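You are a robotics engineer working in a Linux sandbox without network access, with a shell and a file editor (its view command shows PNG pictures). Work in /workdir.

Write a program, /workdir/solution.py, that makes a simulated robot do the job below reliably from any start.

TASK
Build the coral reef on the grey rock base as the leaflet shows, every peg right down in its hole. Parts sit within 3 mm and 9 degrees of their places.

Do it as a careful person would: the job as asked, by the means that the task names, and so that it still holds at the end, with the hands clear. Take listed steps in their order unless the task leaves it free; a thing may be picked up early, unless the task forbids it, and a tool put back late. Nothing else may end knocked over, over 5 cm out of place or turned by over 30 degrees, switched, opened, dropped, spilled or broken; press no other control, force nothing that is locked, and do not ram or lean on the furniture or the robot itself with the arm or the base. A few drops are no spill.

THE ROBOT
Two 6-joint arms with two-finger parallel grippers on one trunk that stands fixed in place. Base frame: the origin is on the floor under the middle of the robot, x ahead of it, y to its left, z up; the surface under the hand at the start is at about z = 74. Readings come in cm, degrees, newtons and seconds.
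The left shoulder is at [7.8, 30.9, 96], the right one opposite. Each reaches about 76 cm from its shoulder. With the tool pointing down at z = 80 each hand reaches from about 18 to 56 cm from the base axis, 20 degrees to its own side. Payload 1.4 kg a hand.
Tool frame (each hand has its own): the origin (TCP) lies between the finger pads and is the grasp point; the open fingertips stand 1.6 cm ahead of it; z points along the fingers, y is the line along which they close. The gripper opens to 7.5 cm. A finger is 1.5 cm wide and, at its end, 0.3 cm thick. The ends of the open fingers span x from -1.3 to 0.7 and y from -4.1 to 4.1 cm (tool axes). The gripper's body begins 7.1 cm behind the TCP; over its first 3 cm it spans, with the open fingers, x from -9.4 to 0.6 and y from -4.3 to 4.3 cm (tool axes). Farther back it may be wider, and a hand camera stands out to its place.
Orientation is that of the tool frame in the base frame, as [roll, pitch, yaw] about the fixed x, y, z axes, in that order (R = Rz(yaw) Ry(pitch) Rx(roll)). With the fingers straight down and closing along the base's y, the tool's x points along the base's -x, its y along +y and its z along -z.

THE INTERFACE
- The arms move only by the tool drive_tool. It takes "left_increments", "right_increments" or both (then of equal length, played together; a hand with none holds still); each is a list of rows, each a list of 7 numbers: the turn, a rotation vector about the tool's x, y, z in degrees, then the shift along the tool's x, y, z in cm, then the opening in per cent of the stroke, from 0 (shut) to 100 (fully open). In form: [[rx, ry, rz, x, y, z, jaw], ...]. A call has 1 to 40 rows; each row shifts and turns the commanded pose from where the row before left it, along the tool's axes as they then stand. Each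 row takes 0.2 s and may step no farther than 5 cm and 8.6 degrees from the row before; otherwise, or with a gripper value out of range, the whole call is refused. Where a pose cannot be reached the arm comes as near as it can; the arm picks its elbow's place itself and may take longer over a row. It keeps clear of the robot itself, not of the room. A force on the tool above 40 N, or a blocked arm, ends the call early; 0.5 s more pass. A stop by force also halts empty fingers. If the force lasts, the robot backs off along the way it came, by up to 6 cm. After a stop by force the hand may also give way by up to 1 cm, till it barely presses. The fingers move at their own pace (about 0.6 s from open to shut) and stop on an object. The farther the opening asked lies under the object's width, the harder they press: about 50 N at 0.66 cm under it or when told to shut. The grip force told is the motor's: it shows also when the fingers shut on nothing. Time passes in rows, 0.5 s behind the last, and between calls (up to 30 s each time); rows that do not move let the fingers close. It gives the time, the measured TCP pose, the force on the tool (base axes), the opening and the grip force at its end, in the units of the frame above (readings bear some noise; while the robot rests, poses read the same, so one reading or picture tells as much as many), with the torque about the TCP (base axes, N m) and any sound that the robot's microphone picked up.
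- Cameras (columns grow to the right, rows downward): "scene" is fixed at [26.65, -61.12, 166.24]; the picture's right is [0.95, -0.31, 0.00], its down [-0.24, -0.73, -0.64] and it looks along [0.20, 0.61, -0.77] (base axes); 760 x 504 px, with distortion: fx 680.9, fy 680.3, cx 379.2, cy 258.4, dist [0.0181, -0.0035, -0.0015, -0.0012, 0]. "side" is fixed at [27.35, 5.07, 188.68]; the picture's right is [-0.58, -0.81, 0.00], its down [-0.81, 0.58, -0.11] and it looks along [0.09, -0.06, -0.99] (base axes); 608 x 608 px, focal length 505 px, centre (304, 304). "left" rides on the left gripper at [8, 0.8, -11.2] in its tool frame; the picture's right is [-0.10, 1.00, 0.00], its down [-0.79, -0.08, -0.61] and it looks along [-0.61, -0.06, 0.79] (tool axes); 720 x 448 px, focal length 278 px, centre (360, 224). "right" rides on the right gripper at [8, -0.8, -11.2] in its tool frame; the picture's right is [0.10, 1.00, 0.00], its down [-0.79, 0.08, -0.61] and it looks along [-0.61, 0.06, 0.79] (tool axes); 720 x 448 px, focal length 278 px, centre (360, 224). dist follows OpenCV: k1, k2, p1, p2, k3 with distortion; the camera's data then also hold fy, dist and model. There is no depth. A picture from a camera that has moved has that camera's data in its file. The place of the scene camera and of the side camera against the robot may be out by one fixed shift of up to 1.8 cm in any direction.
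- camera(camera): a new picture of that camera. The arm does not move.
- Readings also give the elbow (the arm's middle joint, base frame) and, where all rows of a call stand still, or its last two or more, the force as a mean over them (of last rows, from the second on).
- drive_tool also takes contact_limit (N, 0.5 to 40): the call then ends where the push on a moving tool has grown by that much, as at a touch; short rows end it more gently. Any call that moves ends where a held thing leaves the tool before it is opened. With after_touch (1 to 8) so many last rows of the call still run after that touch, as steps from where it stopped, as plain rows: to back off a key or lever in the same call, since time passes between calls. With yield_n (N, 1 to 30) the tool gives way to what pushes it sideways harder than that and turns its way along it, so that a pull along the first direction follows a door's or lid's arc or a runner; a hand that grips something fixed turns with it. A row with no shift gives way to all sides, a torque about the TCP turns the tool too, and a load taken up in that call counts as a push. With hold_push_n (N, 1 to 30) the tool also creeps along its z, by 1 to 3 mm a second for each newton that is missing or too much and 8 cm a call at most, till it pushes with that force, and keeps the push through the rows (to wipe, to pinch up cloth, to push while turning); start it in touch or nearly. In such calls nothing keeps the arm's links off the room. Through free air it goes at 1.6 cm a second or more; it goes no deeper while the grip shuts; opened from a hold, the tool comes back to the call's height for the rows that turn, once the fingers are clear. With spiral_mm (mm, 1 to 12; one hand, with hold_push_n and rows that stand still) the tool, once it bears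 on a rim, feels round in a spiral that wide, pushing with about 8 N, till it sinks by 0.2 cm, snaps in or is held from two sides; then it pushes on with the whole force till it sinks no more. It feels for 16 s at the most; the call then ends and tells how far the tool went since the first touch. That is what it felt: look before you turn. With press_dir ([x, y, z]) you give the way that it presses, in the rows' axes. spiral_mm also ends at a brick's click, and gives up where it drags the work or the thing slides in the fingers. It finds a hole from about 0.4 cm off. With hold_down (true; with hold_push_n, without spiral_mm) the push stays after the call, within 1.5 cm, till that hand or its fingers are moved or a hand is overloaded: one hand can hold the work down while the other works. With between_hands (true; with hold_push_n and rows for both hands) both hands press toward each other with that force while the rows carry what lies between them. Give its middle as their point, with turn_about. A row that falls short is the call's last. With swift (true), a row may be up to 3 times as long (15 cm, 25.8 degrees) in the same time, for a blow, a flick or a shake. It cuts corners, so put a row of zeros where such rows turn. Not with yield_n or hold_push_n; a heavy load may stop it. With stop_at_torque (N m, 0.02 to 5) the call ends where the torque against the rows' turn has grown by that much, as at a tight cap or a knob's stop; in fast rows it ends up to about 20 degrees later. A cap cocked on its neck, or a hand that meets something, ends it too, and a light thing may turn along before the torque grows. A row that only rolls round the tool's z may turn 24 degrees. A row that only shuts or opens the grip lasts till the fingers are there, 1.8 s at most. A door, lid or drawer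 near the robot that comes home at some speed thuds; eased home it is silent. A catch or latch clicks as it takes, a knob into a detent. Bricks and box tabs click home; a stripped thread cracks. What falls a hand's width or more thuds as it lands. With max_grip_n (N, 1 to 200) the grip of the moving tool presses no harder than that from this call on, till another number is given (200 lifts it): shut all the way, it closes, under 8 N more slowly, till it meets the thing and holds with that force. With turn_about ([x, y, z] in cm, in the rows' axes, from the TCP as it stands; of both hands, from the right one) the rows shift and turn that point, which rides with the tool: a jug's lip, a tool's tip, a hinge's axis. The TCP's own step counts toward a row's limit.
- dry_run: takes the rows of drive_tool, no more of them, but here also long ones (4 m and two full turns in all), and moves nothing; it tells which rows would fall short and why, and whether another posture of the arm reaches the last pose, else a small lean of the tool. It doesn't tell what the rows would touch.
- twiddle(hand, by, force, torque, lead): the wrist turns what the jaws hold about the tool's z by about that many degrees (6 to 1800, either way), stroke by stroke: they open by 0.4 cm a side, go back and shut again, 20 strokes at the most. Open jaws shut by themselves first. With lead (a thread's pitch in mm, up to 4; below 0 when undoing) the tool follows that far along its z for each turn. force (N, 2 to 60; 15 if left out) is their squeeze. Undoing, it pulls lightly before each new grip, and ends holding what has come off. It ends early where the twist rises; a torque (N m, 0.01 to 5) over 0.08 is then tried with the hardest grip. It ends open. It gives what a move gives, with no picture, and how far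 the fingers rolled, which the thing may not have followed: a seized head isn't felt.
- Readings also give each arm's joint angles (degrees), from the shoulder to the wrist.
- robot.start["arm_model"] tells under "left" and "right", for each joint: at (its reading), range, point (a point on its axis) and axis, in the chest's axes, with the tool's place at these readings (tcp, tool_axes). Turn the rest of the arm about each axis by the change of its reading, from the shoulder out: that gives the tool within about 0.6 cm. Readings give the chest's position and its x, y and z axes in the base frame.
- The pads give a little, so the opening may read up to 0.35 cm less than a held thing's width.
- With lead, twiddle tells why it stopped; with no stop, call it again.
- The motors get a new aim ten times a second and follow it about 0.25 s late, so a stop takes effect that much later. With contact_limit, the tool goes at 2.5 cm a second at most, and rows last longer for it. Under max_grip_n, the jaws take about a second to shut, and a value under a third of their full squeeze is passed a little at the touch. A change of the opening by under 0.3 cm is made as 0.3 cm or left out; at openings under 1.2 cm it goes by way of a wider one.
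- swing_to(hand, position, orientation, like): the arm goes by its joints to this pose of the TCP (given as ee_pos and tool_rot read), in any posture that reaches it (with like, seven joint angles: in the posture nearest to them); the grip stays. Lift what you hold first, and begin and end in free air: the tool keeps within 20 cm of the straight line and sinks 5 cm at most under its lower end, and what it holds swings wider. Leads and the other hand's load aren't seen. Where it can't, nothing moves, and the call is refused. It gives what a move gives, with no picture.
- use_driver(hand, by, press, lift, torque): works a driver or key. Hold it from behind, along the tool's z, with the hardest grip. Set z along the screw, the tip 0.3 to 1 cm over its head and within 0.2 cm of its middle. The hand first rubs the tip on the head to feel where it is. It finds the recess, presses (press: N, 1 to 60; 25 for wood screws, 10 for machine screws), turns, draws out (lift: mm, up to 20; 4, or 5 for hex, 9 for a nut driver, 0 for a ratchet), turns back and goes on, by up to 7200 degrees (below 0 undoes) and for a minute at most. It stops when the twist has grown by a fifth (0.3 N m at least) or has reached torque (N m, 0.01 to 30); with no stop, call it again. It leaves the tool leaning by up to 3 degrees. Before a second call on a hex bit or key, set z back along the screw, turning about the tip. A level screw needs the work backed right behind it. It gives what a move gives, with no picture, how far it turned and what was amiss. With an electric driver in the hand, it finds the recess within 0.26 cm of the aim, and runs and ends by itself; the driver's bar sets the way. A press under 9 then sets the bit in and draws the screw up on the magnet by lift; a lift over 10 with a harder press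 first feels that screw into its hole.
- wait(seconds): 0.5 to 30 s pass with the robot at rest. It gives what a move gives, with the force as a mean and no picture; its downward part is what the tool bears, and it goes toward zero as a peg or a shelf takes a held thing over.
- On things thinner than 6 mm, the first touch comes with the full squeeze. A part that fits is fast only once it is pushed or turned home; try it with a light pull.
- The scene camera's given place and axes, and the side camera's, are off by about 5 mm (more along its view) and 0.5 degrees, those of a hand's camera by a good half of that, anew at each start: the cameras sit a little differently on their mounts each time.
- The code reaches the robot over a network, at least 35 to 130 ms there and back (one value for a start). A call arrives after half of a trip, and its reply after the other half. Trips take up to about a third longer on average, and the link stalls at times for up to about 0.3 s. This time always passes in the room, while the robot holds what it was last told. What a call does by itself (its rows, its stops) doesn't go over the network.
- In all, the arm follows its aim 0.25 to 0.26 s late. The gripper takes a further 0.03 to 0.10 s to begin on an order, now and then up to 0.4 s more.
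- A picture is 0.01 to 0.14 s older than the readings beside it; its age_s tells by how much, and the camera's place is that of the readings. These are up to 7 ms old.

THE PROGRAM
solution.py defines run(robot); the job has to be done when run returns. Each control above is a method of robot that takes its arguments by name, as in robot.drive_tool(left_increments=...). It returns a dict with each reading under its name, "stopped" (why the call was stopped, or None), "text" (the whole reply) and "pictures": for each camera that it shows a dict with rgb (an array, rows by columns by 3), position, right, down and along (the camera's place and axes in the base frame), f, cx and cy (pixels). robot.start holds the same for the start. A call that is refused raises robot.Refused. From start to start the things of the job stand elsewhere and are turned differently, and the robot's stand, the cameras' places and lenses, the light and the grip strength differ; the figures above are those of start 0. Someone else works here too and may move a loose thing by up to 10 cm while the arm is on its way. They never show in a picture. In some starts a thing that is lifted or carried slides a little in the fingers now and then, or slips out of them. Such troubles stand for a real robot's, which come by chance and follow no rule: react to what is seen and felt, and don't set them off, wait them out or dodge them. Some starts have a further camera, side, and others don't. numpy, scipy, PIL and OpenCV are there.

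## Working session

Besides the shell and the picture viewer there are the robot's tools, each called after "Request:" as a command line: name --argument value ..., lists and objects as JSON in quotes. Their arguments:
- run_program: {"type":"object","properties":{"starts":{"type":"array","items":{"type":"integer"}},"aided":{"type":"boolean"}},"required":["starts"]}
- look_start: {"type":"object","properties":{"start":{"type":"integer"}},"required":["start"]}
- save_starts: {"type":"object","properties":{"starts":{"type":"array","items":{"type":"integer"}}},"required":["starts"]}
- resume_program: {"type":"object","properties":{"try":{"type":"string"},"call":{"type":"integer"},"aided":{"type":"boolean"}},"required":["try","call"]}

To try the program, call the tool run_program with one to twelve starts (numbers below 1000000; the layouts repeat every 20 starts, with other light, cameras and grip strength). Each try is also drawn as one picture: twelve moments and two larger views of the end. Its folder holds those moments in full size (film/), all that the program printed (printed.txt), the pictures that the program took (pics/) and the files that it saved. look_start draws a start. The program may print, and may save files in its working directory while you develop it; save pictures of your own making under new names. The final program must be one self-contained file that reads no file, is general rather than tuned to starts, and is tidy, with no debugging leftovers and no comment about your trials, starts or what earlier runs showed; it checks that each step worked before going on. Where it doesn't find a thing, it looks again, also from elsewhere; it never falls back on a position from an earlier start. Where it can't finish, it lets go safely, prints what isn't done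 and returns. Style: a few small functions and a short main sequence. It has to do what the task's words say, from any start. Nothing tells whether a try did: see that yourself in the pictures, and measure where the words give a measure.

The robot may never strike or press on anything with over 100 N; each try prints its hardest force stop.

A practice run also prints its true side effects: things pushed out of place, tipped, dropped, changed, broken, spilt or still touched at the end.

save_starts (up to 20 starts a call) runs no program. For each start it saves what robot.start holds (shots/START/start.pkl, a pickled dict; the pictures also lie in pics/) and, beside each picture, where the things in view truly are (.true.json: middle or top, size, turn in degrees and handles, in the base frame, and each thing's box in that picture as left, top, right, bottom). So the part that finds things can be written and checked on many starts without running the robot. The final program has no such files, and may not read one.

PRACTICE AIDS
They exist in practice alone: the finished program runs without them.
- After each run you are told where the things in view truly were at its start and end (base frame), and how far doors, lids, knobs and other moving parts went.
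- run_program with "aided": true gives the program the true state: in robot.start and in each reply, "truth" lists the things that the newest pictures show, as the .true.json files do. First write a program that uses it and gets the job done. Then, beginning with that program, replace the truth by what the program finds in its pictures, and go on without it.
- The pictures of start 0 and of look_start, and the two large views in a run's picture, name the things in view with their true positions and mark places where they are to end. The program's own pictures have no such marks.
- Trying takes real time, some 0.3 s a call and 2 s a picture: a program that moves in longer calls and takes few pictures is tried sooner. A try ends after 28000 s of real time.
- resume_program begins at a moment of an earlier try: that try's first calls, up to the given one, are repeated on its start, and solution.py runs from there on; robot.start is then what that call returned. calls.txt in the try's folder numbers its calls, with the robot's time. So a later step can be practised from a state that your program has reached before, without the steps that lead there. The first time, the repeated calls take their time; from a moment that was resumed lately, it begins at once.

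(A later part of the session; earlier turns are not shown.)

View /workdir/v/a.png

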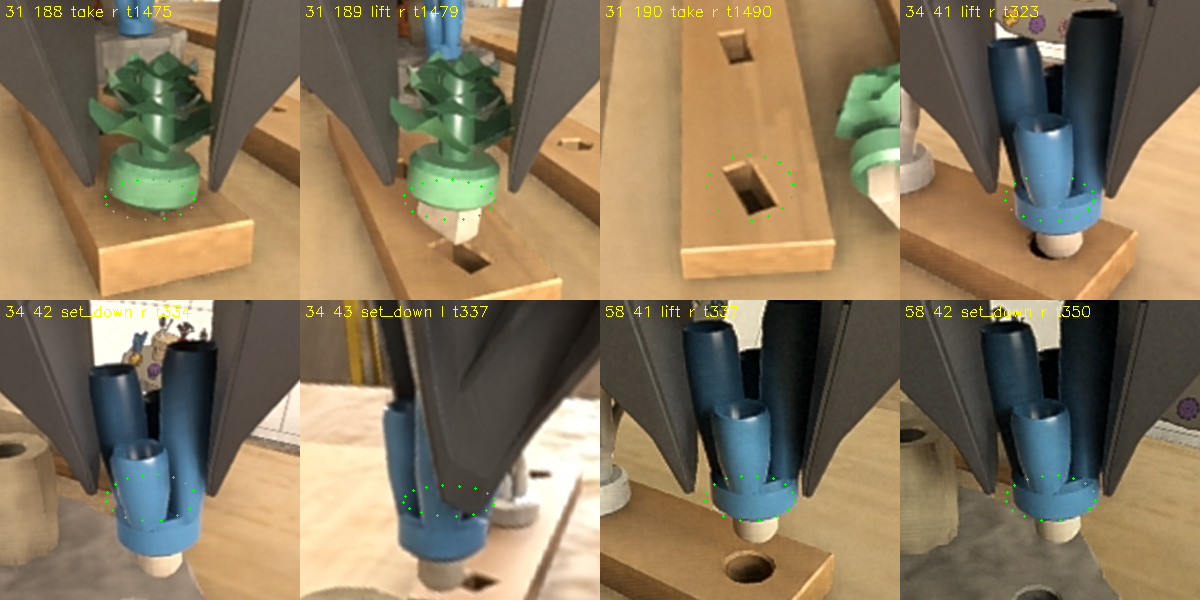

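```bash
cd /workdir && wc -l src/*.py && cat src/a_geom.py src/b_vision.py src/c_kit.py
```

```text
   68 src/a_geom.py
  152 src/b_vision.py
  220 src/c_kit.py
  179 src/d_arm.py
  117 src/e_plan.py
  237 src/f_work.py
  973 total
from itertools import product

import cv2
import numpy as np
from scipy.optimize import least_squares
from scipy.spatial import cKDTree
from scipy.spatial.distance import cdist
from scipy.spatial.transform import Rotation

UP = np.array([0.0, 0.0, 1.0])


# ---------------------------------------------------------------- poses (cm, 4 x 4 matrices)

def turn(vector):
    return Rotation.from_rotvec(vector).as_matrix()


def turn_vector(matrix):
    return Rotation.from_matrix(matrix[:3, :3]).as_rotvec()


def pose(place=(0, 0, 0), axes=np.eye(3)):
    matrix = np.eye(4)
    matrix[:3, :3], matrix[:3, 3] = axes, place
    return matrix


def flat(x, y, z=0.0, yaw=0.0):
    return pose((x, y, z), turn(np.radians(yaw) * UP))


def inverse(matrix):
    return pose(-matrix[:3, :3].T @ matrix[:3, 3], matrix[:3, :3].T)


def carry(matrix, points):
    return np.asarray(points, float) @ matrix[:3, :3].T + matrix[:3, 3]


def nudged(matrix, step):
    """The pose turned about its own origin by step[:3] and shifted by step[3:], in the outer axes."""
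    return pose(matrix[:3, 3] + step[3:], turn(step[:3]) @ matrix[:3, :3])


def step_to(start, end):
    return np.r_[turn_vector(end[:3, :3] @ start[:3, :3].T), end[:3, 3] - start[:3, 3]]


def raised(matrix, height):
    return pose((0, 0, height)) @ matrix


def tool_axes(heading, tilt, side=0.0):
    """Fingers down, tilted towards a heading, then rolled about the tool's x."""
    heading, tilt, side = np.radians([heading, tilt, side])
    return turn([0, 0, heading]) @ turn([0, np.pi - tilt, 0]) @ turn([side, 0, 0])


def spread(degrees, cm):
    """Covariance of a step (turn, shift) with these standard deviations."""
    return np.diag(np.r_[np.radians(degrees) * np.ones(3), np.multiply(cm, np.ones(3))] ** 2)


def unit(vectors):
    return vectors / np.maximum(np.linalg.norm(vectors, axis=-1, keepdims=True), 1e-9)


# ---------------------------------------------------------------- fitting outlines to pictures
# An outline is an array with one row a point: place (3), outward direction (3), direction along
# the edge (3) and the mix of log red, green and blue that rises outward across the edge (3).
# A mix of zeros stands for any change of colour.

def contrast(change, mix):
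    any_change = 0.6 * np.sqrt(np.einsum("...c,...c", change, change)) * ~mix.any(-1)
    return np.einsum("...c,...c", change, mix.astype(np.float32)) + any_change


class View:
    """A picture with its camera."""

    def __init__(self, picture):
        self.rgb = picture["rgb"]
        self.log = np.log(self.rgb.astype(np.float32) + 20)
        axes = np.array([picture["right"], picture["down"], picture["along"]]).T
        self.pose = pose(picture["position"], Rotation.from_matrix(axes).as_matrix())
        self.focal = np.array([picture["f"], picture.get("fy", picture["f"])])
        self.centre = np.array([picture["cx"], picture["cy"]]) - 0.5
        self.k1 = picture.get("dist", [0])[0]
        self.clear = np.ones(self.rgb.shape[:2], np.uint8)
        self.slopes, self.located, self.other_arm = {}, False, None

    def pixels(self, points):
        local = carry(inverse(self.pose), points)
        ray = local[..., :2] / np.maximum(local[..., 2:], 0.5)
        return ray * (1 + self.k1 * (ray ** 2).sum(-1, keepdims=True)) * self.focal + self.centre

    def on_level(self, pixels, height):
        ray = (np.asarray(pixels, float) - self.centre) / self.focal
        ray = ray / (1 + self.k1 * (ray ** 2).sum(-1, keepdims=True))
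        ray = np.c_[ray, np.ones(len(ray))] @ self.pose[:3, :3].T
        return self.pose[:3, 3] + ray * (height - self.pose[2, 3]) / np.minimum(ray[:, 2:], -0.01)

    def shows(self, points):
        at = np.rint(self.pixels(points)).astype(int)
        size = np.array(self.clear.shape[::-1])
        inside = ((at > 3) & (at < size - 4)).all(1) & (carry(inverse(self.pose), points)[:, 2] > 2)
        at = np.clip(at, 0, size - 1)
        return inside & (self.clear[at[:, 1], at[:, 0]] > 0)

    def slope(self, blur):
        if blur not in self.slopes:
            soft = cv2.GaussianBlur(self.log, (0, 0), blur)
            self.slopes[blur] = [g * np.float32(2.5 * blur) for g in np.gradient(soft, axis=(1, 0))]
        return self.slopes[blur]

    def trace(self, edges, about):
        """Pixels of an outline, their normals, and how they move when the outline is nudged about a point."""
        points = edges[:, :3]
        at = self.pixels(points)
        rate = np.stack([(self.pixels(points + 0.01 * axis) - at) / 0.01 for axis in np.eye(3)], -1)
        normal = unit(np.einsum("nij,nj->ni", rate, edges[:, 6:9]))[:, ::-1] * [1, -1]
        normal *= np.sign(np.einsum("ni,nij,nj->n", normal, rate, edges[:, 3:6]))[:, None]
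        return at, normal, np.concatenate([np.cross((points - about)[:, None], rate), rate], -1)

    def find_edges(self, at, normal, mix, reach):
        """How far along each normal the edge lies, and how strong it is."""
        steps = np.arange(-reach - 1, reach + 1.1, 0.5)
        line = at[:, None] + normal[:, None] * steps[:, None]
        across = (normal[:, ::-1] * [1, -1])[:, None]
        level = sum(sample(self.log, line + k * across) for k in (-1, 0, 1)) / 3
        rise, steps = contrast(level[:, 2:] - level[:, :-2], mix[:, None]), steps[1:-1]
        best = (rise * np.exp(-0.5 * (steps / (reach + 0.5)) ** 2))[:, 1:-1].argmax(1) + 1
        before, peak, after = (rise[np.arange(len(at)), best + k] for k in (-1, 0, 1))
        finer = np.clip(0.5 * (before - after) / np.minimum(before - 2 * peak + after, -1e-9), -1, 1)
        return steps[best] + 0.5 * finer, peak * (peak >= before) * (peak >= after)


def Sight(camera):
    """What a hand camera at this pose would show."""
    right, down, along, position = camera[:3].T
    view = View(dict(rgb=np.zeros((448, 720, 1)), position=position, right=right, down=down, along=along,
                     f=278, cx=360, cy=224))
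    view.clear[215:, 150:570] = 0
    return view


def sample(image, pixels):
    return cv2.remap(image, pixels.astype(np.float32), None, cv2.INTER_LINEAR, borderMode=cv2.BORDER_REPLICATE)


def moved(matrix, edges):
    axes = matrix[:3, :3].T
    return np.c_[carry(matrix, edges[:, :3]), edges[:, 3:6] @ axes, edges[:, 6:9] @ axes, edges[:, 9:]]


def outline(points, outward, along, mix):
    points = np.asarray(points, float)
    return np.hstack([points] + [np.broadcast_to(part, points.shape) for part in (outward, along, mix)])


def line(start, end, outward, mix, count):
    start, end = np.array(start, float), np.array(end, float)
    share = (np.arange(count)[:, None] + 1) / (count + 1)
    return outline(start + share * (end - start), outward, unit(end - start), mix)


def rough_step(sights, about, cover):
    """The nudge, out of many drawn from its covariance, that lays the outlines best on edges."""
    traces = []
    for view, edges in sights:
        edges = edges[::1 + len(edges) // 160]
        traces.append((view, edges[:, 9:], *view.trace(edges, about)))
    scatter = max(np.median(np.einsum("nij,jk,nik->n", rate, cover, rate)) for *_, rate in traces) ** 0.5
    root, rng = np.linalg.cholesky(cover), np.random.default_rng(0)
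    draws = 1.3 * rng.normal(size=(int(np.clip(150 * scatter ** 2, 1500, 16000)), 6))
    for blur in (3.0, 2.0, 1.4, 1.0):
        score = -0.6 * (draws ** 2).sum(1)
        for view, mix, at, normal, rate in traces:
            where = at + (draws @ root.T @ rate.reshape(-1, 6).T).reshape(len(draws), -1, 2)
            change = sum(sample(slope, where) * normal[:, [k]].astype(np.float32)
                         for k, slope in enumerate(view.slope(blur)))
            score += np.tanh(np.maximum(contrast(change, mix), -0.05) / 0.4).sum(1)
        best = draws[np.argsort(-score)[:40]]
        draws = np.vstack([best, np.repeat(best, 30, 0) + rng.normal(size=(1200, 6)) * min(0.5, 0.7 * blur / scatter)])
    return root @ best[0]


def fit(views, edges_in, guess, cover):
    """Fits a thing's pose to pictures; edges_in(view, pose) gives the outline that a view should show.

    Returns the pose, its covariance, the number of outline points found and their share of all.
    """
    found, left, hits, total = guess, cover, 0, 0
    for reach in (None, 3, 2, 2, 1.5):
        sights = [(view, edges) for view in views if len(edges := edges_in(view, found))]
        if not sights:
            return guess, cover, 0, 0.0
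        if reach is None:
            found = nudged(found, rough_step(sights, found[:3, 3], cover))
            continue
        rows, gaps, strong = [], [], []
        for view, edges in sights:
            at, normal, rate = view.trace(edges, found[:3, 3])
            gap, strength = view.find_edges(at, normal, edges[:, 9:], reach)
            rows.append(np.einsum("ni,nij->nj", normal, rate))
            gaps.append(gap)
            strong.append(np.clip((strength - 0.03) / 0.15, 0, 1))
        rows, gaps, strong = np.vstack(rows), np.concatenate(gaps), np.concatenate(strong)
        step, prior = np.zeros(6), np.linalg.inv(cover)
        for _ in range(4):
            miss = gaps - rows @ step
            weight = strong / (1 + (miss / (0.4 * reach)) ** 2) ** 2 / 0.8 ** 2
            left = np.linalg.inv(prior + rows.T * weight @ rows)
            step = left @ (rows.T * weight @ gaps + prior @ step_to(found, guess))
        found = nudged(found, step)
        hits, total = int(((abs(miss) < 0.9) & (strong > 0)).sum()), len(gaps)
    return found, left, hits, hits / total


# ---------------------------------------------------------------- the kit
# Board and base have their origin under the base's middle, with x towards the leaflet and z from the floor.
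# A part has its origin where its peg begins.

BOARD_TOP, RACK_TOP, BASE_TOP = 75.2, 76.6, 78.0
PILLAR, LEDGE, PEG, COLLAR, CHAMFER = 4.2, 2.2, 1.2, 1.3, 0.1
HOLES = {"round": [0.73] * 16, "square": [0.63] * 4, "triangle": [0.52] * 3, "hexagon": [0.70] * 6,
         "slot": [0.425, 0.95] * 2}
LEDGE_HOLES = [("hexagon", 6.0), ("slot", 0.0), ("hexagon", -6.0)]
DARK, RACK_WOOD, ANY_CHANGE = np.full(3, 1 / 3), np.array([-2.5, 1.0, 1.5]), np.zeros(3)

# kind: peg, height, half depth, half width, height of the fingertips' grip, headings of the hand that suit it
ANY, EDGEWISE = range(-90, 91, 15), (-105, -90, -75, 75, 90, 105)
KINDS = {
    "cup coral": ("triangle", 3.2, 1.4, 1.4, 1.1, ANY),
    "rock pillar": ("square", PILLAR, 1.8, 1.8, 1.5, ANY),
    "tube sponge": ("round", 6.0, 1.7, 1.8, 1.1, (-30, 30)),
    "rock ledge": ("round", LEDGE, 2.2, 8.4, 0.7, (-90, 90)),
    "sea fan": ("slot", 6.2, 0.6, 2.6, 1.2, EDGEWISE),
    "staghorn coral": ("hexagon", 6.2, 1.2, 1.9, 1.2, EDGEWISE),
    "sea urchin": ("hexagon", 3.4, 1.9, 1.9, 1.3, ANY),
    "brain coral": ("square", 3.9, 1.9, 1.9, 1.5, ANY),
    "plate coral": ("slot", 4.0, 1.8, 1.9, 1.3, ANY),
    "sea anemone": ("triangle", 3.7, 1.8, 1.8, 1.3, ANY),
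}
# In the leaflet's order: kind, seat in the racks (x, y, turn), place on the base (x, y, height over it)
LEAFLET = [
    ("cup coral", (3.7, 27.5, 30), (3.2, 0, 0)),
    ("rock pillar", (3.7, 20.5, 15), (3.2, 5.5, 0)),
    ("rock pillar", (3.7, -20.5, -30), (3.2, -5.5, 0)),
    ("tube sponge", (3.7, 34.5, -15), (2.4, 11.8, 0)),
    ("tube sponge", (3.7, -34.5, 0), (2.4, -11.8, 0)),
    ("rock ledge", (14.2, 0, 0), (3.2, 0, PILLAR)),
    ("sea fan", (-4.8, -27.5, 10), (3.2, 0, PILLAR + LEDGE)),
    ("staghorn coral", (-4.8, 27.5, 25), (3.2, 6.0, PILLAR + LEDGE)),
    ("staghorn coral", (3.7, -27.5, 15), (3.2, -6.0, PILLAR + LEDGE)),
    ("sea urchin", (-4.8, 34.5, -20), (-4.5, 3.1, 0)),
    ("brain coral", (-4.8, 20.5, 0), (-3.8, 9.3, 0)),
    ("sea anemone", (-4.8, -20.5, -25), (-4.5, -3.1, 0)),
    ("plate coral", (-4.8, -34.5, 20), (-3.8, -9.3, 0)),
]


def polygon(shape, inset=0.0):
    """Corners of a hole's or peg's section, counter-clockwise."""
    sides = np.array(HOLES[shape]) - inset
    angle = np.pi + 2 * np.pi * np.arange(len(sides)) / len(sides)
    normals = np.c_[np.cos(angle), np.sin(angle)]
    return np.array([np.linalg.solve(normals[[i - 1, i]], sides[[i - 1, i]]) for i in range(len(sides))])


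def rim(shape, height, mix, inset=0.0):
    corners = np.c_[polygon(shape, inset), np.full(len(HOLES[shape]), height)]
    return np.vstack([line(a, b, unit(np.cross(b - a, UP)), mix, max(1, 20 // len(corners)))
                      for a, b in zip(corners, np.roll(corners, -1, 0))])


def hole_edges(shape, place, eye):
    """The dark opening ends at the chamfer's lower edge, or at its upper edge where that hides it."""
    edges = moved(place, rim(shape, -CHAMFER, DARK))
    up, outward = place[:3, 2], edges[:, 3:6]
    hidden = ((eye - edges[:, :3]) * (up - outward)).sum(1) < 0
    edges[hidden, :3] += CHAMFER * (outward[hidden] + up)
    return edges


def prism_edges(corners, low, high, eye, spacing=0.14):
    """The lower edges of an upright prism that face the eye, and the two upright edges that bound it."""
    corners = np.c_[corners, np.full(len(corners), low)]
    sides = np.roll(corners, -1, 0) - corners
    facing = (np.cross(sides, UP) * (eye - corners)).sum(1) > 0
    edges = [line(start, start + side, -UP, ANY_CHANGE, int(np.linalg.norm(side) / spacing))
             for start, side in zip(corners[facing], sides[facing])]
    edges += [line(start, start + (high - low) * UP, unit(start * (1, 1, 0)), ANY_CHANGE, int((high - low) / spacing))
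              for start in corners[facing != np.roll(facing, 1)]]
    return np.vstack([np.zeros((0, 12)), *edges])


def rack_edges(place, length, eye):
    edges = []
    for outward, half, other, count in (((1, 0, 0), 2.1, length / 2, 16), ((0, 1, 0), length / 2, 2.1, 4)):
        for normal in (np.array(outward), -np.array(outward)):
            facing = (carry(inverse(place), eye) - half * normal) @ normal > 0
            middle, span = half * normal + UP * (BOARD_TOP if facing else RACK_TOP), other * np.cross(UP, normal)
            edges.append(line(middle - span, middle + span, normal, RACK_WOOD, count))
    return moved(place, np.vstack(edges))


def unhidden(edges, view, balls):
    """Those points of an outline that the view shows and that no ball (x, y, z, radius) covers."""
    edges = edges[view.shows(edges[:, :3])]
    if not len(balls) or not len(edges):
        return edges
    sight, to_ball = edges[:, :3] - view.pose[:3, 3], balls[:, :3] - view.pose[:3, 3]
    along = np.clip(sight @ to_ball.T / (sight ** 2).sum(1)[:, None], 0, 1)
    return edges[(np.linalg.norm(along[..., None] * sight[:, None] - to_ball, axis=2) > balls[:, 3]).all(1)]


class Part:
    def __init__(self, kind, seat, goal):
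        self.kind = kind
        self.peg, self.height, self.depth, self.width, self.grip_height, self.headings = KINDS[kind]
        self.seat, self.goal = flat(*seat[:2], RACK_TOP, seat[2]), flat(*goal[:2], BASE_TOP + goal[2])
        self.state, self.long = "rack", kind == "rock ledge"
        self.pegs = [flat(0, 5.5), flat(0, -5.5)] if self.long else [np.eye(4)]
        self.sockets = {"rock ledge": [(shape, flat(0, y, LEDGE)) for shape, y in LEDGE_HOLES],
                        "rock pillar": [("round", flat(0, 0, PILLAR))]}.get(kind, [])
        if self.long:
            self.shape = np.array([(x, y, 0.95, 1.15) for x in (-1.1, 0, 1.1) for y in np.linspace(-7.2, 7.2, 13)])
        elif kind == "rock pillar":
            self.shape = np.array([(0, 0, z, 1.75) for z in (0.8, 1.6, 2.3)] + [
                (x, y, 3.4, 0.7) for x, y in polygon("hexagon", -0.15)])
        else:
            spare, radius = self.width - self.depth, self.depth
            self.shape = np.array([(0, 0, 0.3, COLLAR)] + [
                (0, y * min(1, z / 4), z, radius) for z in np.arange(self.height - 0.7 * radius, 1.2, -0.6 * radius)
                for y in np.linspace(-spare, spare, 1 + 2 * int(spare / radius + 0.6))[:None if spare > 0.5 else 1]])

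    def balls(self, place):
        return np.c_[carry(place, self.shape[:, :3]), self.shape[:, 3]]

    def edges(self, place, eye):
        """The outlines of the part's collar or of its holes, and of its pegs while it is out of the kit."""
        local = carry(inverse(place), eye)
        edges = [hole_edges(shape, socket, local) for shape, socket in self.sockets if unit(local - socket[:3, 3])[2] > 0.12]
        if not self.sockets:
            edges.append(prism_edges(polygon("round", -0.55), 0.12, 0.8, local))
        radius, spare = (self.depth, self.width - self.depth) if self.sockets else (COLLAR, 0)
        for peg in self.pegs if self.state == "held" else []:
            stem = moved(peg, prism_edges(polygon(self.peg, 0.03), 0.09 - PEG, 0, carry(inverse(peg), local)))
            passing = stem[:, :3] - stem[:, [2]] * (local - stem[:, :3]) / np.maximum(local[2] - stem[:, [2]], 0.1)
            edges.append(stem[np.hypot(passing[:, 0], np.maximum(abs(passing[:, 1]) - spare, 0)) > radius + 0.1])
        return moved(place, np.vstack([np.zeros((0, 12)), *edges]))

    def grasp(self, heading, tilt, side):
        """The tool's pose on the part, and how wide the fingers open for it."""
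        axes = tool_axes(heading, tilt, side)
        width = 2 * np.hypot(max(self.depth, COLLAR) * axes[0, 1], min(self.width, 2.6) * axes[1, 1])
        return pose(self.grip_height * UP - axes[:, 2], axes), width + 1.8


class Kit:
    """Where the board, the base and the parts are."""

    def __init__(self, board):
        self.board, self.base = board, board.copy()
        self.parts = [Part(*row) for row in LEAFLET]

    def place_of(self, part, state=None):
        return self.board @ part.seat if (state or part.state) == "rack" else self.base @ part.goal

    def standing(self):
        return [(part, self.place_of(part)) for part in self.parts if part.state != "held"]

    def balls(self, without=None):
        return np.vstack([part.balls(place) for part, place in self.standing() if part is not without])

    def floor(self, points):
        on_base = (abs(carry(inverse(self.base), points)[:, :2]) < (8.3, 15.3)).all(1)
        return np.where(on_base, BASE_TOP, RACK_TOP)

    def open_holes(self):
        """Shape and place of every hole that has no peg in it."""
        holes = [(part.peg, self.base @ part.goal) for part in self.parts if part.goal[2, 3] == BASE_TOP]
        holes += [(part.peg, self.board @ part.seat @ peg) for part in self.parts for peg in part.pegs]
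        holes += [(shape, place @ socket) for part, place in self.standing() for shape, socket in part.sockets]
        pegs = np.array([(place @ peg)[:3, 3] for part, place in self.standing() for peg in part.pegs])
        return [hole for hole in holes if np.linalg.norm(pegs - hole[1][:3, 3], axis=1).min() > 1]

    def edges(self, view, balls):
        """The outlines of the racks and the open holes that a view shows between the balls."""
        eye = view.pose[:3, 3]
        edges = [rack_edges(self.board @ flat(x, y), 17.9, eye) for x in (3.7, -4.8) for y in (27.5, -27.5)]
        edges += [hole_edges(shape, place, eye) for shape, place in self.open_holes()
                  if unit(eye - place[:3, 3])[2] > 0.17]
        return unhidden(np.vstack(edges), view, balls)

    def follow_base(self, view, balls):
        """Keeps up with the base, which is loose and may slide when a peg is pushed in."""
        top, edges = raised(self.base, BASE_TOP), self.edges(view, balls)
        edges = moved(inverse(top), edges[self.floor(edges[:, :3]) == BASE_TOP])
        sliding = spread((0.001, 0.001, 0.2), (0.07, 0.07, 0.001))
        found, _, hits, share = fit([view], lambda _, at: moved(at, edges), top, sliding)
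        if hits > 25 and share > 0.6:
            self.base = raised(found, -BASE_TOP)


def dark_spots(view):
    """The darkest hole-sized spots that a picture shows, laid on the level of the base's top."""
    grid = np.mgrid[25:80:0.2, -45:55:0.2, BASE_TOP:BASE_TOP + 1][..., 0].transpose(1, 2, 0)
    level, window = sample(view.log.mean(2), view.pixels(grid)), np.ones((11, 11))
    depth = cv2.GaussianBlur(cv2.morphologyEx(level, cv2.MORPH_BLACKHAT, window), (0, 0), 2)
    depth *= view.shows(grid.reshape(-1, 3)).reshape(depth.shape)
    peaks = (depth == cv2.dilate(depth, window)) & (depth > 0.25)
    return grid[peaks][np.argsort(-depth[peaks])[:36]]


def find_base(view):
    """The base's pose by the pattern of its holes, with the holes seen and their pixels; None if it doesn't show."""
    holes = np.array([(x, y, BASE_TOP) for _, _, (x, y, height) in LEAFLET if not height])
    spots = dark_spots(view)
    seen, known = spots[:, :2] @ (1, 1j), holes[:, :2] @ (1, 1j)
    one, two = np.nonzero(np.triu(abs(known[:, None] - known) > 10))
    factor = (seen[:, None, None] - seen[:, None]) / (known[one] - known[two])
    first, second, pair = np.nonzero(abs(abs(factor) - 1) < 0.12)
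    if not len(pair):
        return None
    laid = seen[first, None] + factor[first, second, pair, None] * (known - known[one[pair], None])
    laid, tree = np.stack([laid.real, laid.imag], -1), cKDTree(spots[:, :2])
    laid = laid[np.minimum(tree.query(laid)[0], 1).sum(1).argmin()]
    for reach in (1.0, 0.8, 0.45):
        miss, nearest = tree.query(laid)
        hit = miss < reach
        laid = holes @ np.linalg.lstsq(holes[hit], spots[nearest[hit], :2], rcond=None)[0]
    if hit.sum() < 7:
        return None
    factor, middle = np.polyfit(known[hit], seen[nearest[hit]], 1)
    return flat(middle.real, middle.imag, 0, np.angle(factor, deg=True)), holes[hit], view.pixels(spots[nearest[hit]])
```

```bash
cd /workdir && cat src/d_arm.py src/e_plan.py
```

```text
# ---------------------------------------------------------------- the arms

JOINTS = [0, 1, 3, 4, 5, 6]
FINGER = np.array([(1.05, 5.32, -4.47), (1.01, 4.23, -1.76), (1.01, 3.74, 0.91),
                   (1.18, 3.57, 1.06), (-0.34, 3.53, 0.65), (-3.74, 3.69, -3.42)])
# What the readings miss: joint offsets, play, sag under the hand's weight, a shift of the whole arm
ERROR_SIZES = np.r_[np.radians([1.0, 1.2, 1.2, 2.2, 1.8, 2.0]), np.radians([0.12, 0.06, 0.06, 0.2, 0.3, 0.3]),
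                    np.radians([0, 0.02, 0.03, 0.06, 0.06, 0.05]), 1.5, 1.5, 0.4]


def finger_edges(width=7.5):
    outward = [(0, 1, 0), (0, 1, 0), (1, 0, 1), (0, -1, 0), (0, -1, 0)]
    corners = FINGER - (0, 3.75 - width / 2, 0)
    edges = np.vstack([line(a, b, way, (0.6, 0.4, 0), count)
                       for a, b, way, count in zip(corners, corners[1:], outward, (8, 8, 0, 4, 10))])
    return np.vstack([edges, moved(np.diag([1.0, -1, 1, 1]), edges)])


class Setback(Exception):
    """A step did not come off."""


class Chain:
    """An arm's joints as the robot describes them."""

    def __init__(self, start, hand):
        model, chest = start["arm_model"][hand], np.array(start["chest position"])
        self.rest, self.limits = (np.radians(model[key])[JOINTS] for key in ("at", "range"))
        self.points, self.axes = np.array(model["point"])[JOINTS] + chest, unit(np.array(model["axis"])[JOINTS])
        self.tool = pose(model["tcp"] + chest, Rotation.from_matrix(np.transpose(model["tool_axes"])).as_matrix())

    def forward(self, angles):
        """The tool's pose, and a point on and the direction of each joint's axis."""
        link, points, axes = np.eye(4), [], []
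        for point, axis, spin in zip(self.points, self.axes, turn(self.axes * (angles - self.rest)[:, None])):
            points.append(carry(link, point))
            axes.append(link[:3, :3] @ axis)
            link = link @ pose(point - spin @ point, spin)
        return link @ self.tool, np.array(points), np.array(axes)

    def solve(self, target, angles):
        """Joint angles for a pose, and how far they fall short of it."""
        weights = np.r_[10, 10, 10, 1, 1, 1]
        for _ in range(40):
            tool, points, axes = self.forward(angles)
            gap = weights * step_to(tool, target)
            if np.linalg.norm(gap) < 0.002:
                break
            rate = np.c_[10 * axes, np.cross(axes, tool[:3, 3] - points)].T
            step = rate.T @ np.linalg.solve(rate @ rate.T + 0.1 * np.eye(6), gap)
            angles = np.clip(angles + step * min(1, 0.25 / abs(step).max()), *self.limits.T)
        return angles, np.linalg.norm(gap)

    def error(self, angles, errors):
        """What takes the tool from where it is read to where it is."""
        tool, points, axes = self.forward(angles)
        lever = (axes * np.cross(carry(tool, (-4.4, 0, -10)) - points, -UP)).sum(1)
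        bent = self.forward(angles + errors[:6] + errors[6:12] + errors[12:18] * lever)[0]
        return pose(errors[18:]) @ bent @ inverse(tool)

    def unbend(self, target, angles, errors):
        return inverse(self.error(angles, errors)) @ target


class Arm:
    """One arm with its camera. Poses are true ones: the pictures teach it what its readings miss."""

    def __init__(self, robot, hand):
        self.robot, self.hand, self.side = robot, hand, 1 if hand == "left" else -1
        self.chain = Chain(robot.start, hand)
        self.errors, self.doubt = np.zeros(21), np.diag(ERROR_SIZES ** 2)
        self.note(robot.start)
        self.jaw, self.seen_at = 100.0, self.angles()
        self.park = pose((33, 42 * self.side, 98), tool_axes(0, 10))
        self.other = self.part = self.held = None
        view = View(robot.start["pictures"][hand])
        self.mount = self.told_mount = inverse(self.reading) @ view.pose
        self.find_fingers(view)

    def note(self, reply):
        self.reply = reply
        axes = Rotation.from_euler("xyz", self.value("tool_rot"), degrees=True).as_matrix()
        self.reading = pose(self.value("ee_pos"), axes)

    def value(self, name):
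        return self.reply[f"{self.hand}_{name}"]

    def angles(self):
        return np.radians(self.value("joint angles"))[JOINTS]

    def tool(self, errors=None):
        return self.chain.error(self.angles(), self.errors if errors is None else errors) @ self.reading

    def find_fingers(self, view):
        """The open fingers in a picture tell how the camera sits on the hand."""
        view.pose = self.mount
        found, _, _, share = fit([view], lambda _, at: moved(at, finger_edges()), np.eye(4), spread(0.3, 0.25))
        if share > 0.6:
            self.mount = inverse(found) @ self.mount

    def come_to_rest(self):
        for _ in range(8):
            before = self.reading
            self.note(self.robot.wait(seconds=0.5))
            if np.linalg.norm(step_to(before, self.reading)[3:]) < 0.04:
                return

    def picture(self):
        self.come_to_rest()
        view = View(self.robot.camera(camera=self.hand)["pictures"][self.hand])
        self.reading, view.pose = view.pose @ inverse(self.told_mount), self.mount
        finger = FINGER - (0, 3.75 - self.value("grip_width") / 2, 0)
        finger = np.vstack([finger, (-5.5, finger[-1, 1], -7), (1, finger[0, 1] + 1, -7)])
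        body = [(1, -6, -6), (1, 6, -6), (-5.5, 6, -6), (-5.5, -6, -6), (1, -6, -10), (1, 6, -10)]
        for points in (finger, finger * (1, -1, 1), body):
            cv2.fillConvexPoly(view.clear, cv2.convexHull(view.pixels(points).astype(np.int32)), 0)
        view.clear = cv2.erode(view.clear, np.ones((9, 9), np.uint8))
        view.pose = self.tool() @ self.mount
        return view

    def locate(self, view, scenery):
        """Corrects the view's and the arm's pose by the outlines that scenery(view) gives."""
        travel = abs(self.angles() - self.seen_at)
        keep = np.r_[np.ones(6), np.exp(-travel / 0.005 - 0.2), np.ones(9)]
        drift = np.r_[np.full(6, travel.sum() * 0.002 ** 2), np.zeros(15)]
        self.errors, self.seen_at = keep * self.errors, self.angles()
        self.doubt = np.outer(keep, keep) * self.doubt + np.diag((1 - keep ** 2) * ERROR_SIZES ** 2 + drift)
        tool = self.tool()
        rate = np.array([step_to(tool, self.tool(self.errors + 1e-5 * k)) / 1e-5 for k in np.eye(21)]).T
        cover = rate @ self.doubt @ rate.T + spread(0.03, 0.015)
        view.pose = tool @ self.mount
        edges, here = scenery(view), pose(tool[:3, 3])
        edges = moved(inverse(here), edges)
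        found, left, hits, share = fit([view], lambda _, at: moved(at, edges), here, cover)
        if hits < 12 or share < 0.35:
            return
        view.pose, view.located = here @ inverse(found) @ view.pose, True
        gain = self.doubt @ rate.T @ np.linalg.inv(cover)
        for _ in range(2):
            self.errors = self.errors + gain @ (step_to(tool, view.pose @ inverse(self.mount)) - step_to(tool, self.tool()))
        self.doubt = self.doubt - gain @ (cover - left) @ gain.T

    def anchor(self, view, points, pixels):
        """Learns the errors afresh from known points and where a view shows them."""
        def misses(scaled):
            view.pose = self.tool(scaled * ERROR_SIZES) @ self.mount
            return np.r_[(view.pixels(points) - pixels).ravel() / 2, scaled]

        best = least_squares(misses, np.zeros(21))
        self.errors, self.seen_at = best.x * ERROR_SIZES, self.angles()
        self.doubt = np.linalg.inv(best.jac.T @ best.jac) * np.outer(ERROR_SIZES, ERROR_SIZES)

    def shift(self, step, pace=3.0, rest=1, **options):
        """Eases the hand on by a step (turn, shift) in base axes, at about pace cm a row."""
        spin, shift = np.reshape(step, (2, 3)) @ self.reading[:3, :3]
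        count = int(max(np.linalg.norm(shift), 33 * np.linalg.norm(spin)) / pace) + 1
        done = np.sin(np.linspace(0, np.pi / 2, count + 1)) ** 2
        rows = [[*np.degrees(spin * share), *(share * shift @ turn(spin * before)), self.jaw]
                for before, share in zip(done, np.diff(done))] + [[0, 0, 0, 0, 0, 0, self.jaw]] * rest
        for first in range(0, len(rows), 40):
            increments = {f"{self.hand}_increments": np.array(rows[first:first + 40], float).tolist()}
            self.note(self.robot.drive_tool(**increments, **options))
            if self.reply["stopped"]:
                raise Setback(self.reply["stopped"])

    def move(self, target, **options):
        angles, _ = self.chain.solve(self.chain.unbend(target, self.angles(), self.errors), self.angles())
        self.shift(step_to(self.reading, self.chain.unbend(target, angles, self.errors)), **options)

    def grip(self, width, force=200):
        """Opens or shuts the fingers, and waits till they stand still."""
        self.jaw = float(np.clip(width / 7.5 * 100, 0, 100))
        for _ in range(3):
            before = self.value("grip_width")
            self.shift(np.zeros(6), rest=2, max_grip_n=force)
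            if abs(self.value("grip_width") - before) < 0.1:
                return


# ---------------------------------------------------------------- choosing grips, viewpoints and ways

def hand_balls(width):
    """The fingers, the body and the camera on its stalk as balls in the tool frame."""
    balls = [(x, side * (width / 2 + radius), z, radius) for side in (-1, 1)
             for z, radius in ((1.3, 0.3), (0.8, 0.3), (0.2, 0.3), (-0.5, 0.35), (-1.2, 0.4), (-2, 0.5), (-3.2, 0.7),
                               (-4.5, 0.9), (-6, 0.9))
             for x in np.linspace(0.7 - radius, -0.5 - 0.75 * (1.3 - z) + radius, 5)]
    balls += [(x, y, -8.6, 1.5) for x in (-0.9, -3.2, -5.6, -7.9) for y in (-4, -2, 0, 2, 4)]
    balls += [(-4.4, 0, z, 3.5) for z in (-12, -16, -20)]
    return np.array(balls + [(x, 0, -12.5, 0.9) for x in (0, 2, 4, 6)] + [(8.6, 0, -12, 2.0)])


def placed(matrix, balls):
    return np.c_[carry(matrix, balls[:, :3]), balls[:, 3]]


def arm_balls(arm, tool=None, angles=None):
    joints = arm.chain.forward(arm.angles() if angles is None else angles)[1]
    links = np.vstack([np.linspace(a, b, 5) for a, b in zip(joints[1:4], joints[2:5])])
    hand = placed(arm.tool() if tool is None else tool, hand_balls(arm.value("grip_width")))
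    return np.vstack([hand, np.c_[links, np.full(len(links), 4.5)]])


def gap_between(balls, others):
    return (cdist(balls[:, :3], others[:, :3]) - balls[:, 3:] - others[:, 3]).min()


def clearance(kit, balls, without=None, floor_too=slice(None)):
    """The narrowest gap between some balls and the parts and the floor around."""
    over_floor = balls[:, 2] - balls[:, 3] - kit.floor(balls[:, :3])
    return min(gap_between(balls, kit.balls(without)), over_floor[floor_too].min())


def comfort(arm, poses):
    """How many degrees the joints stay clear of their stops and the elbow of being straight, and their last angles."""
    worst, angles = np.inf, np.radians([0, 30, 80, 40, 90, 0])
    for target in poses:
        angles, short = arm.chain.solve(arm.chain.unbend(target, angles, arm.errors), angles)
        room = np.degrees([*(angles - arm.chain.limits[:, 0]), *(arm.chain.limits[:, 1] - angles)])
        worst = min(worst, room.min(), room[2] - 22, np.inf if short < 0.02 else -99)
        if worst < 0:
            break
    return worst, angles


def outlook(kit, camera, foot, balls):
    """A mark from 0 to 1 for what a camera sees of the kit and of a part's foot."""
    view = Sight(camera)
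    return min(len(kit.edges(view, balls)), 100) / 200 + len(unhidden(foot, view, balls)) / len(foot) / 2


def grips(arms, kit, part):
    """Ways to take a part to its place as (mark, arm, grasp, opening): the best for each heading, the best first."""
    start, end, foot = kit.place_of(part), kit.place_of(part, "built"), rim("round", 0, DARK, -0.6)
    ways, found = [], {}
    for heading, tilt, side in product(part.headings, range(10, 51, 5), range(-18, 19, 3) if part.long else [0]):
        grasp, opening = part.grasp(heading, tilt, side)
        hand = hand_balls(opening)
        gap = min(clearance(kit, placed(at @ grasp, hand), part, hand[:, 2] < -3) for at in (start, end))
        askew = np.degrees(np.arccos(min(1, abs(grasp[0, 1])))) if part.long else 0
        mark = 2 * min(gap, 1.5) - ((tilt - 25) / 15) ** 2 - askew
        ways += [(mark - abs(heading + 30 * arm.side) / 60, arm, heading, grasp, opening) for arm in arms if gap > 0.3]
    for mark, arm, heading, grasp, opening in sorted(ways, key=lambda way: -way[0]):
        if found and mark + 7 < max(way[0] for way in found.values()):
            break
        room, _ = comfort(arm, [at @ grasp for at in (start, raised(start, part.height + 2.5), end, raised(end, 6))])
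        if room > 0:
            seen = sum(outlook(kit, at @ grasp @ arm.mount, moved(at, foot), kit.balls(part)) for at in (start, end))
            mark += 3 * min(room / 25, 1) - max(0, 10 - room) + 2 * seen
            if mark > found.get((arm, heading), [-np.inf])[0]:
                found[arm, heading] = mark, arm, grasp, opening
    return sorted(found.values(), key=lambda way: -way[0])


def viewpoint(arm, busy, kit):
    """The pose from which an arm best sees, from the side, the foot of what the busy arm holds."""
    place, busy_balls = busy.tool() @ busy.held, arm_balls(busy)
    sight = unit((place - busy.tool() @ busy.mount)[:3, 3] * (1, 1, 0))
    foot = np.vstack([moved(place @ peg, rim("round", z, DARK, -0.6)) for peg in busy.part.pegs for z in (0, -2.4)])
    balls, ways, best_mark, best = np.vstack([kit.balls(), busy_balls]), [], -np.inf, arm.park
    for bearing, far, high, aside, tilt in product(range(-105, 106, 15), (24, 27, 31), (9, 13), (-35, -20, 20, 35), (22, 36)):
        towards = turn(np.radians(bearing) * UP)[:, 0]
        tool = pose(axes=tool_axes(bearing + aside, tilt))
        tool[:3, 3] = place[:3, 3] - far * towards + high * UP - (tool @ arm.mount)[:3, 3]
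        hand = placed(tool, hand_balls(7.5))
        if (gap := min(clearance(kit, hand) - 2.5, gap_between(hand, busy_balls) - 4)) > 0:
            ways.append((min(gap, 3) / 3 + 3 * min(abs(np.cross(sight, towards)[2]), 0.9) - far / 8 - high / 10, tool))
    for mark, tool in sorted(ways, key=lambda way: -way[0]):
        if mark + 5.5 < best_mark:
            break
        room, angles = comfort(arm, [tool])
        if room > 8 and gap_between(arm_balls(arm, tool, angles), busy_balls) > 5.5:
            mark += 6 * outlook(kit, tool @ arm.mount, foot, balls)
            if mark > best_mark:
                best_mark, best = mark, tool
    return best


def travel(arm, kit, target):
    """Takes the hand and its load to a pose: as far up at both ends as clears everything on the way."""
    start, other_arm = arm.tool(), arm_balls(arm.other)
    balls = hand_balls(max(arm.value("grip_width"), arm.jaw * 0.075))
    if np.linalg.norm(step_to(start, target) * (10, 10, 10, 1, 1, 1)) < 1.5:
        return
    if arm.part:
        pegs = [(*carry(arm.held @ peg, (0, 0, -0.5)), 0.9) for peg in arm.part.pegs]
        balls = np.vstack([balls, arm.part.balls(arm.held), pegs])
    for lifts in sorted(product((0, 1, 2, 3.5, 5, 7, 9, 12, 16), repeat=2), key=sum):
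        first, last = raised(start, lifts[0]), raised(target, lifts[1])
        way = (placed(nudged(first, share * step_to(first, last)), balls) for share in np.linspace(0, 1, 24))
        if all(min(clearance(kit, there), gap_between(there, other_arm)) > 2 for there in way):
            break
    for stop in [stop for stop, lift in zip((first, last), lifts) if lift] + [target]:
        arm.move(stop)
```

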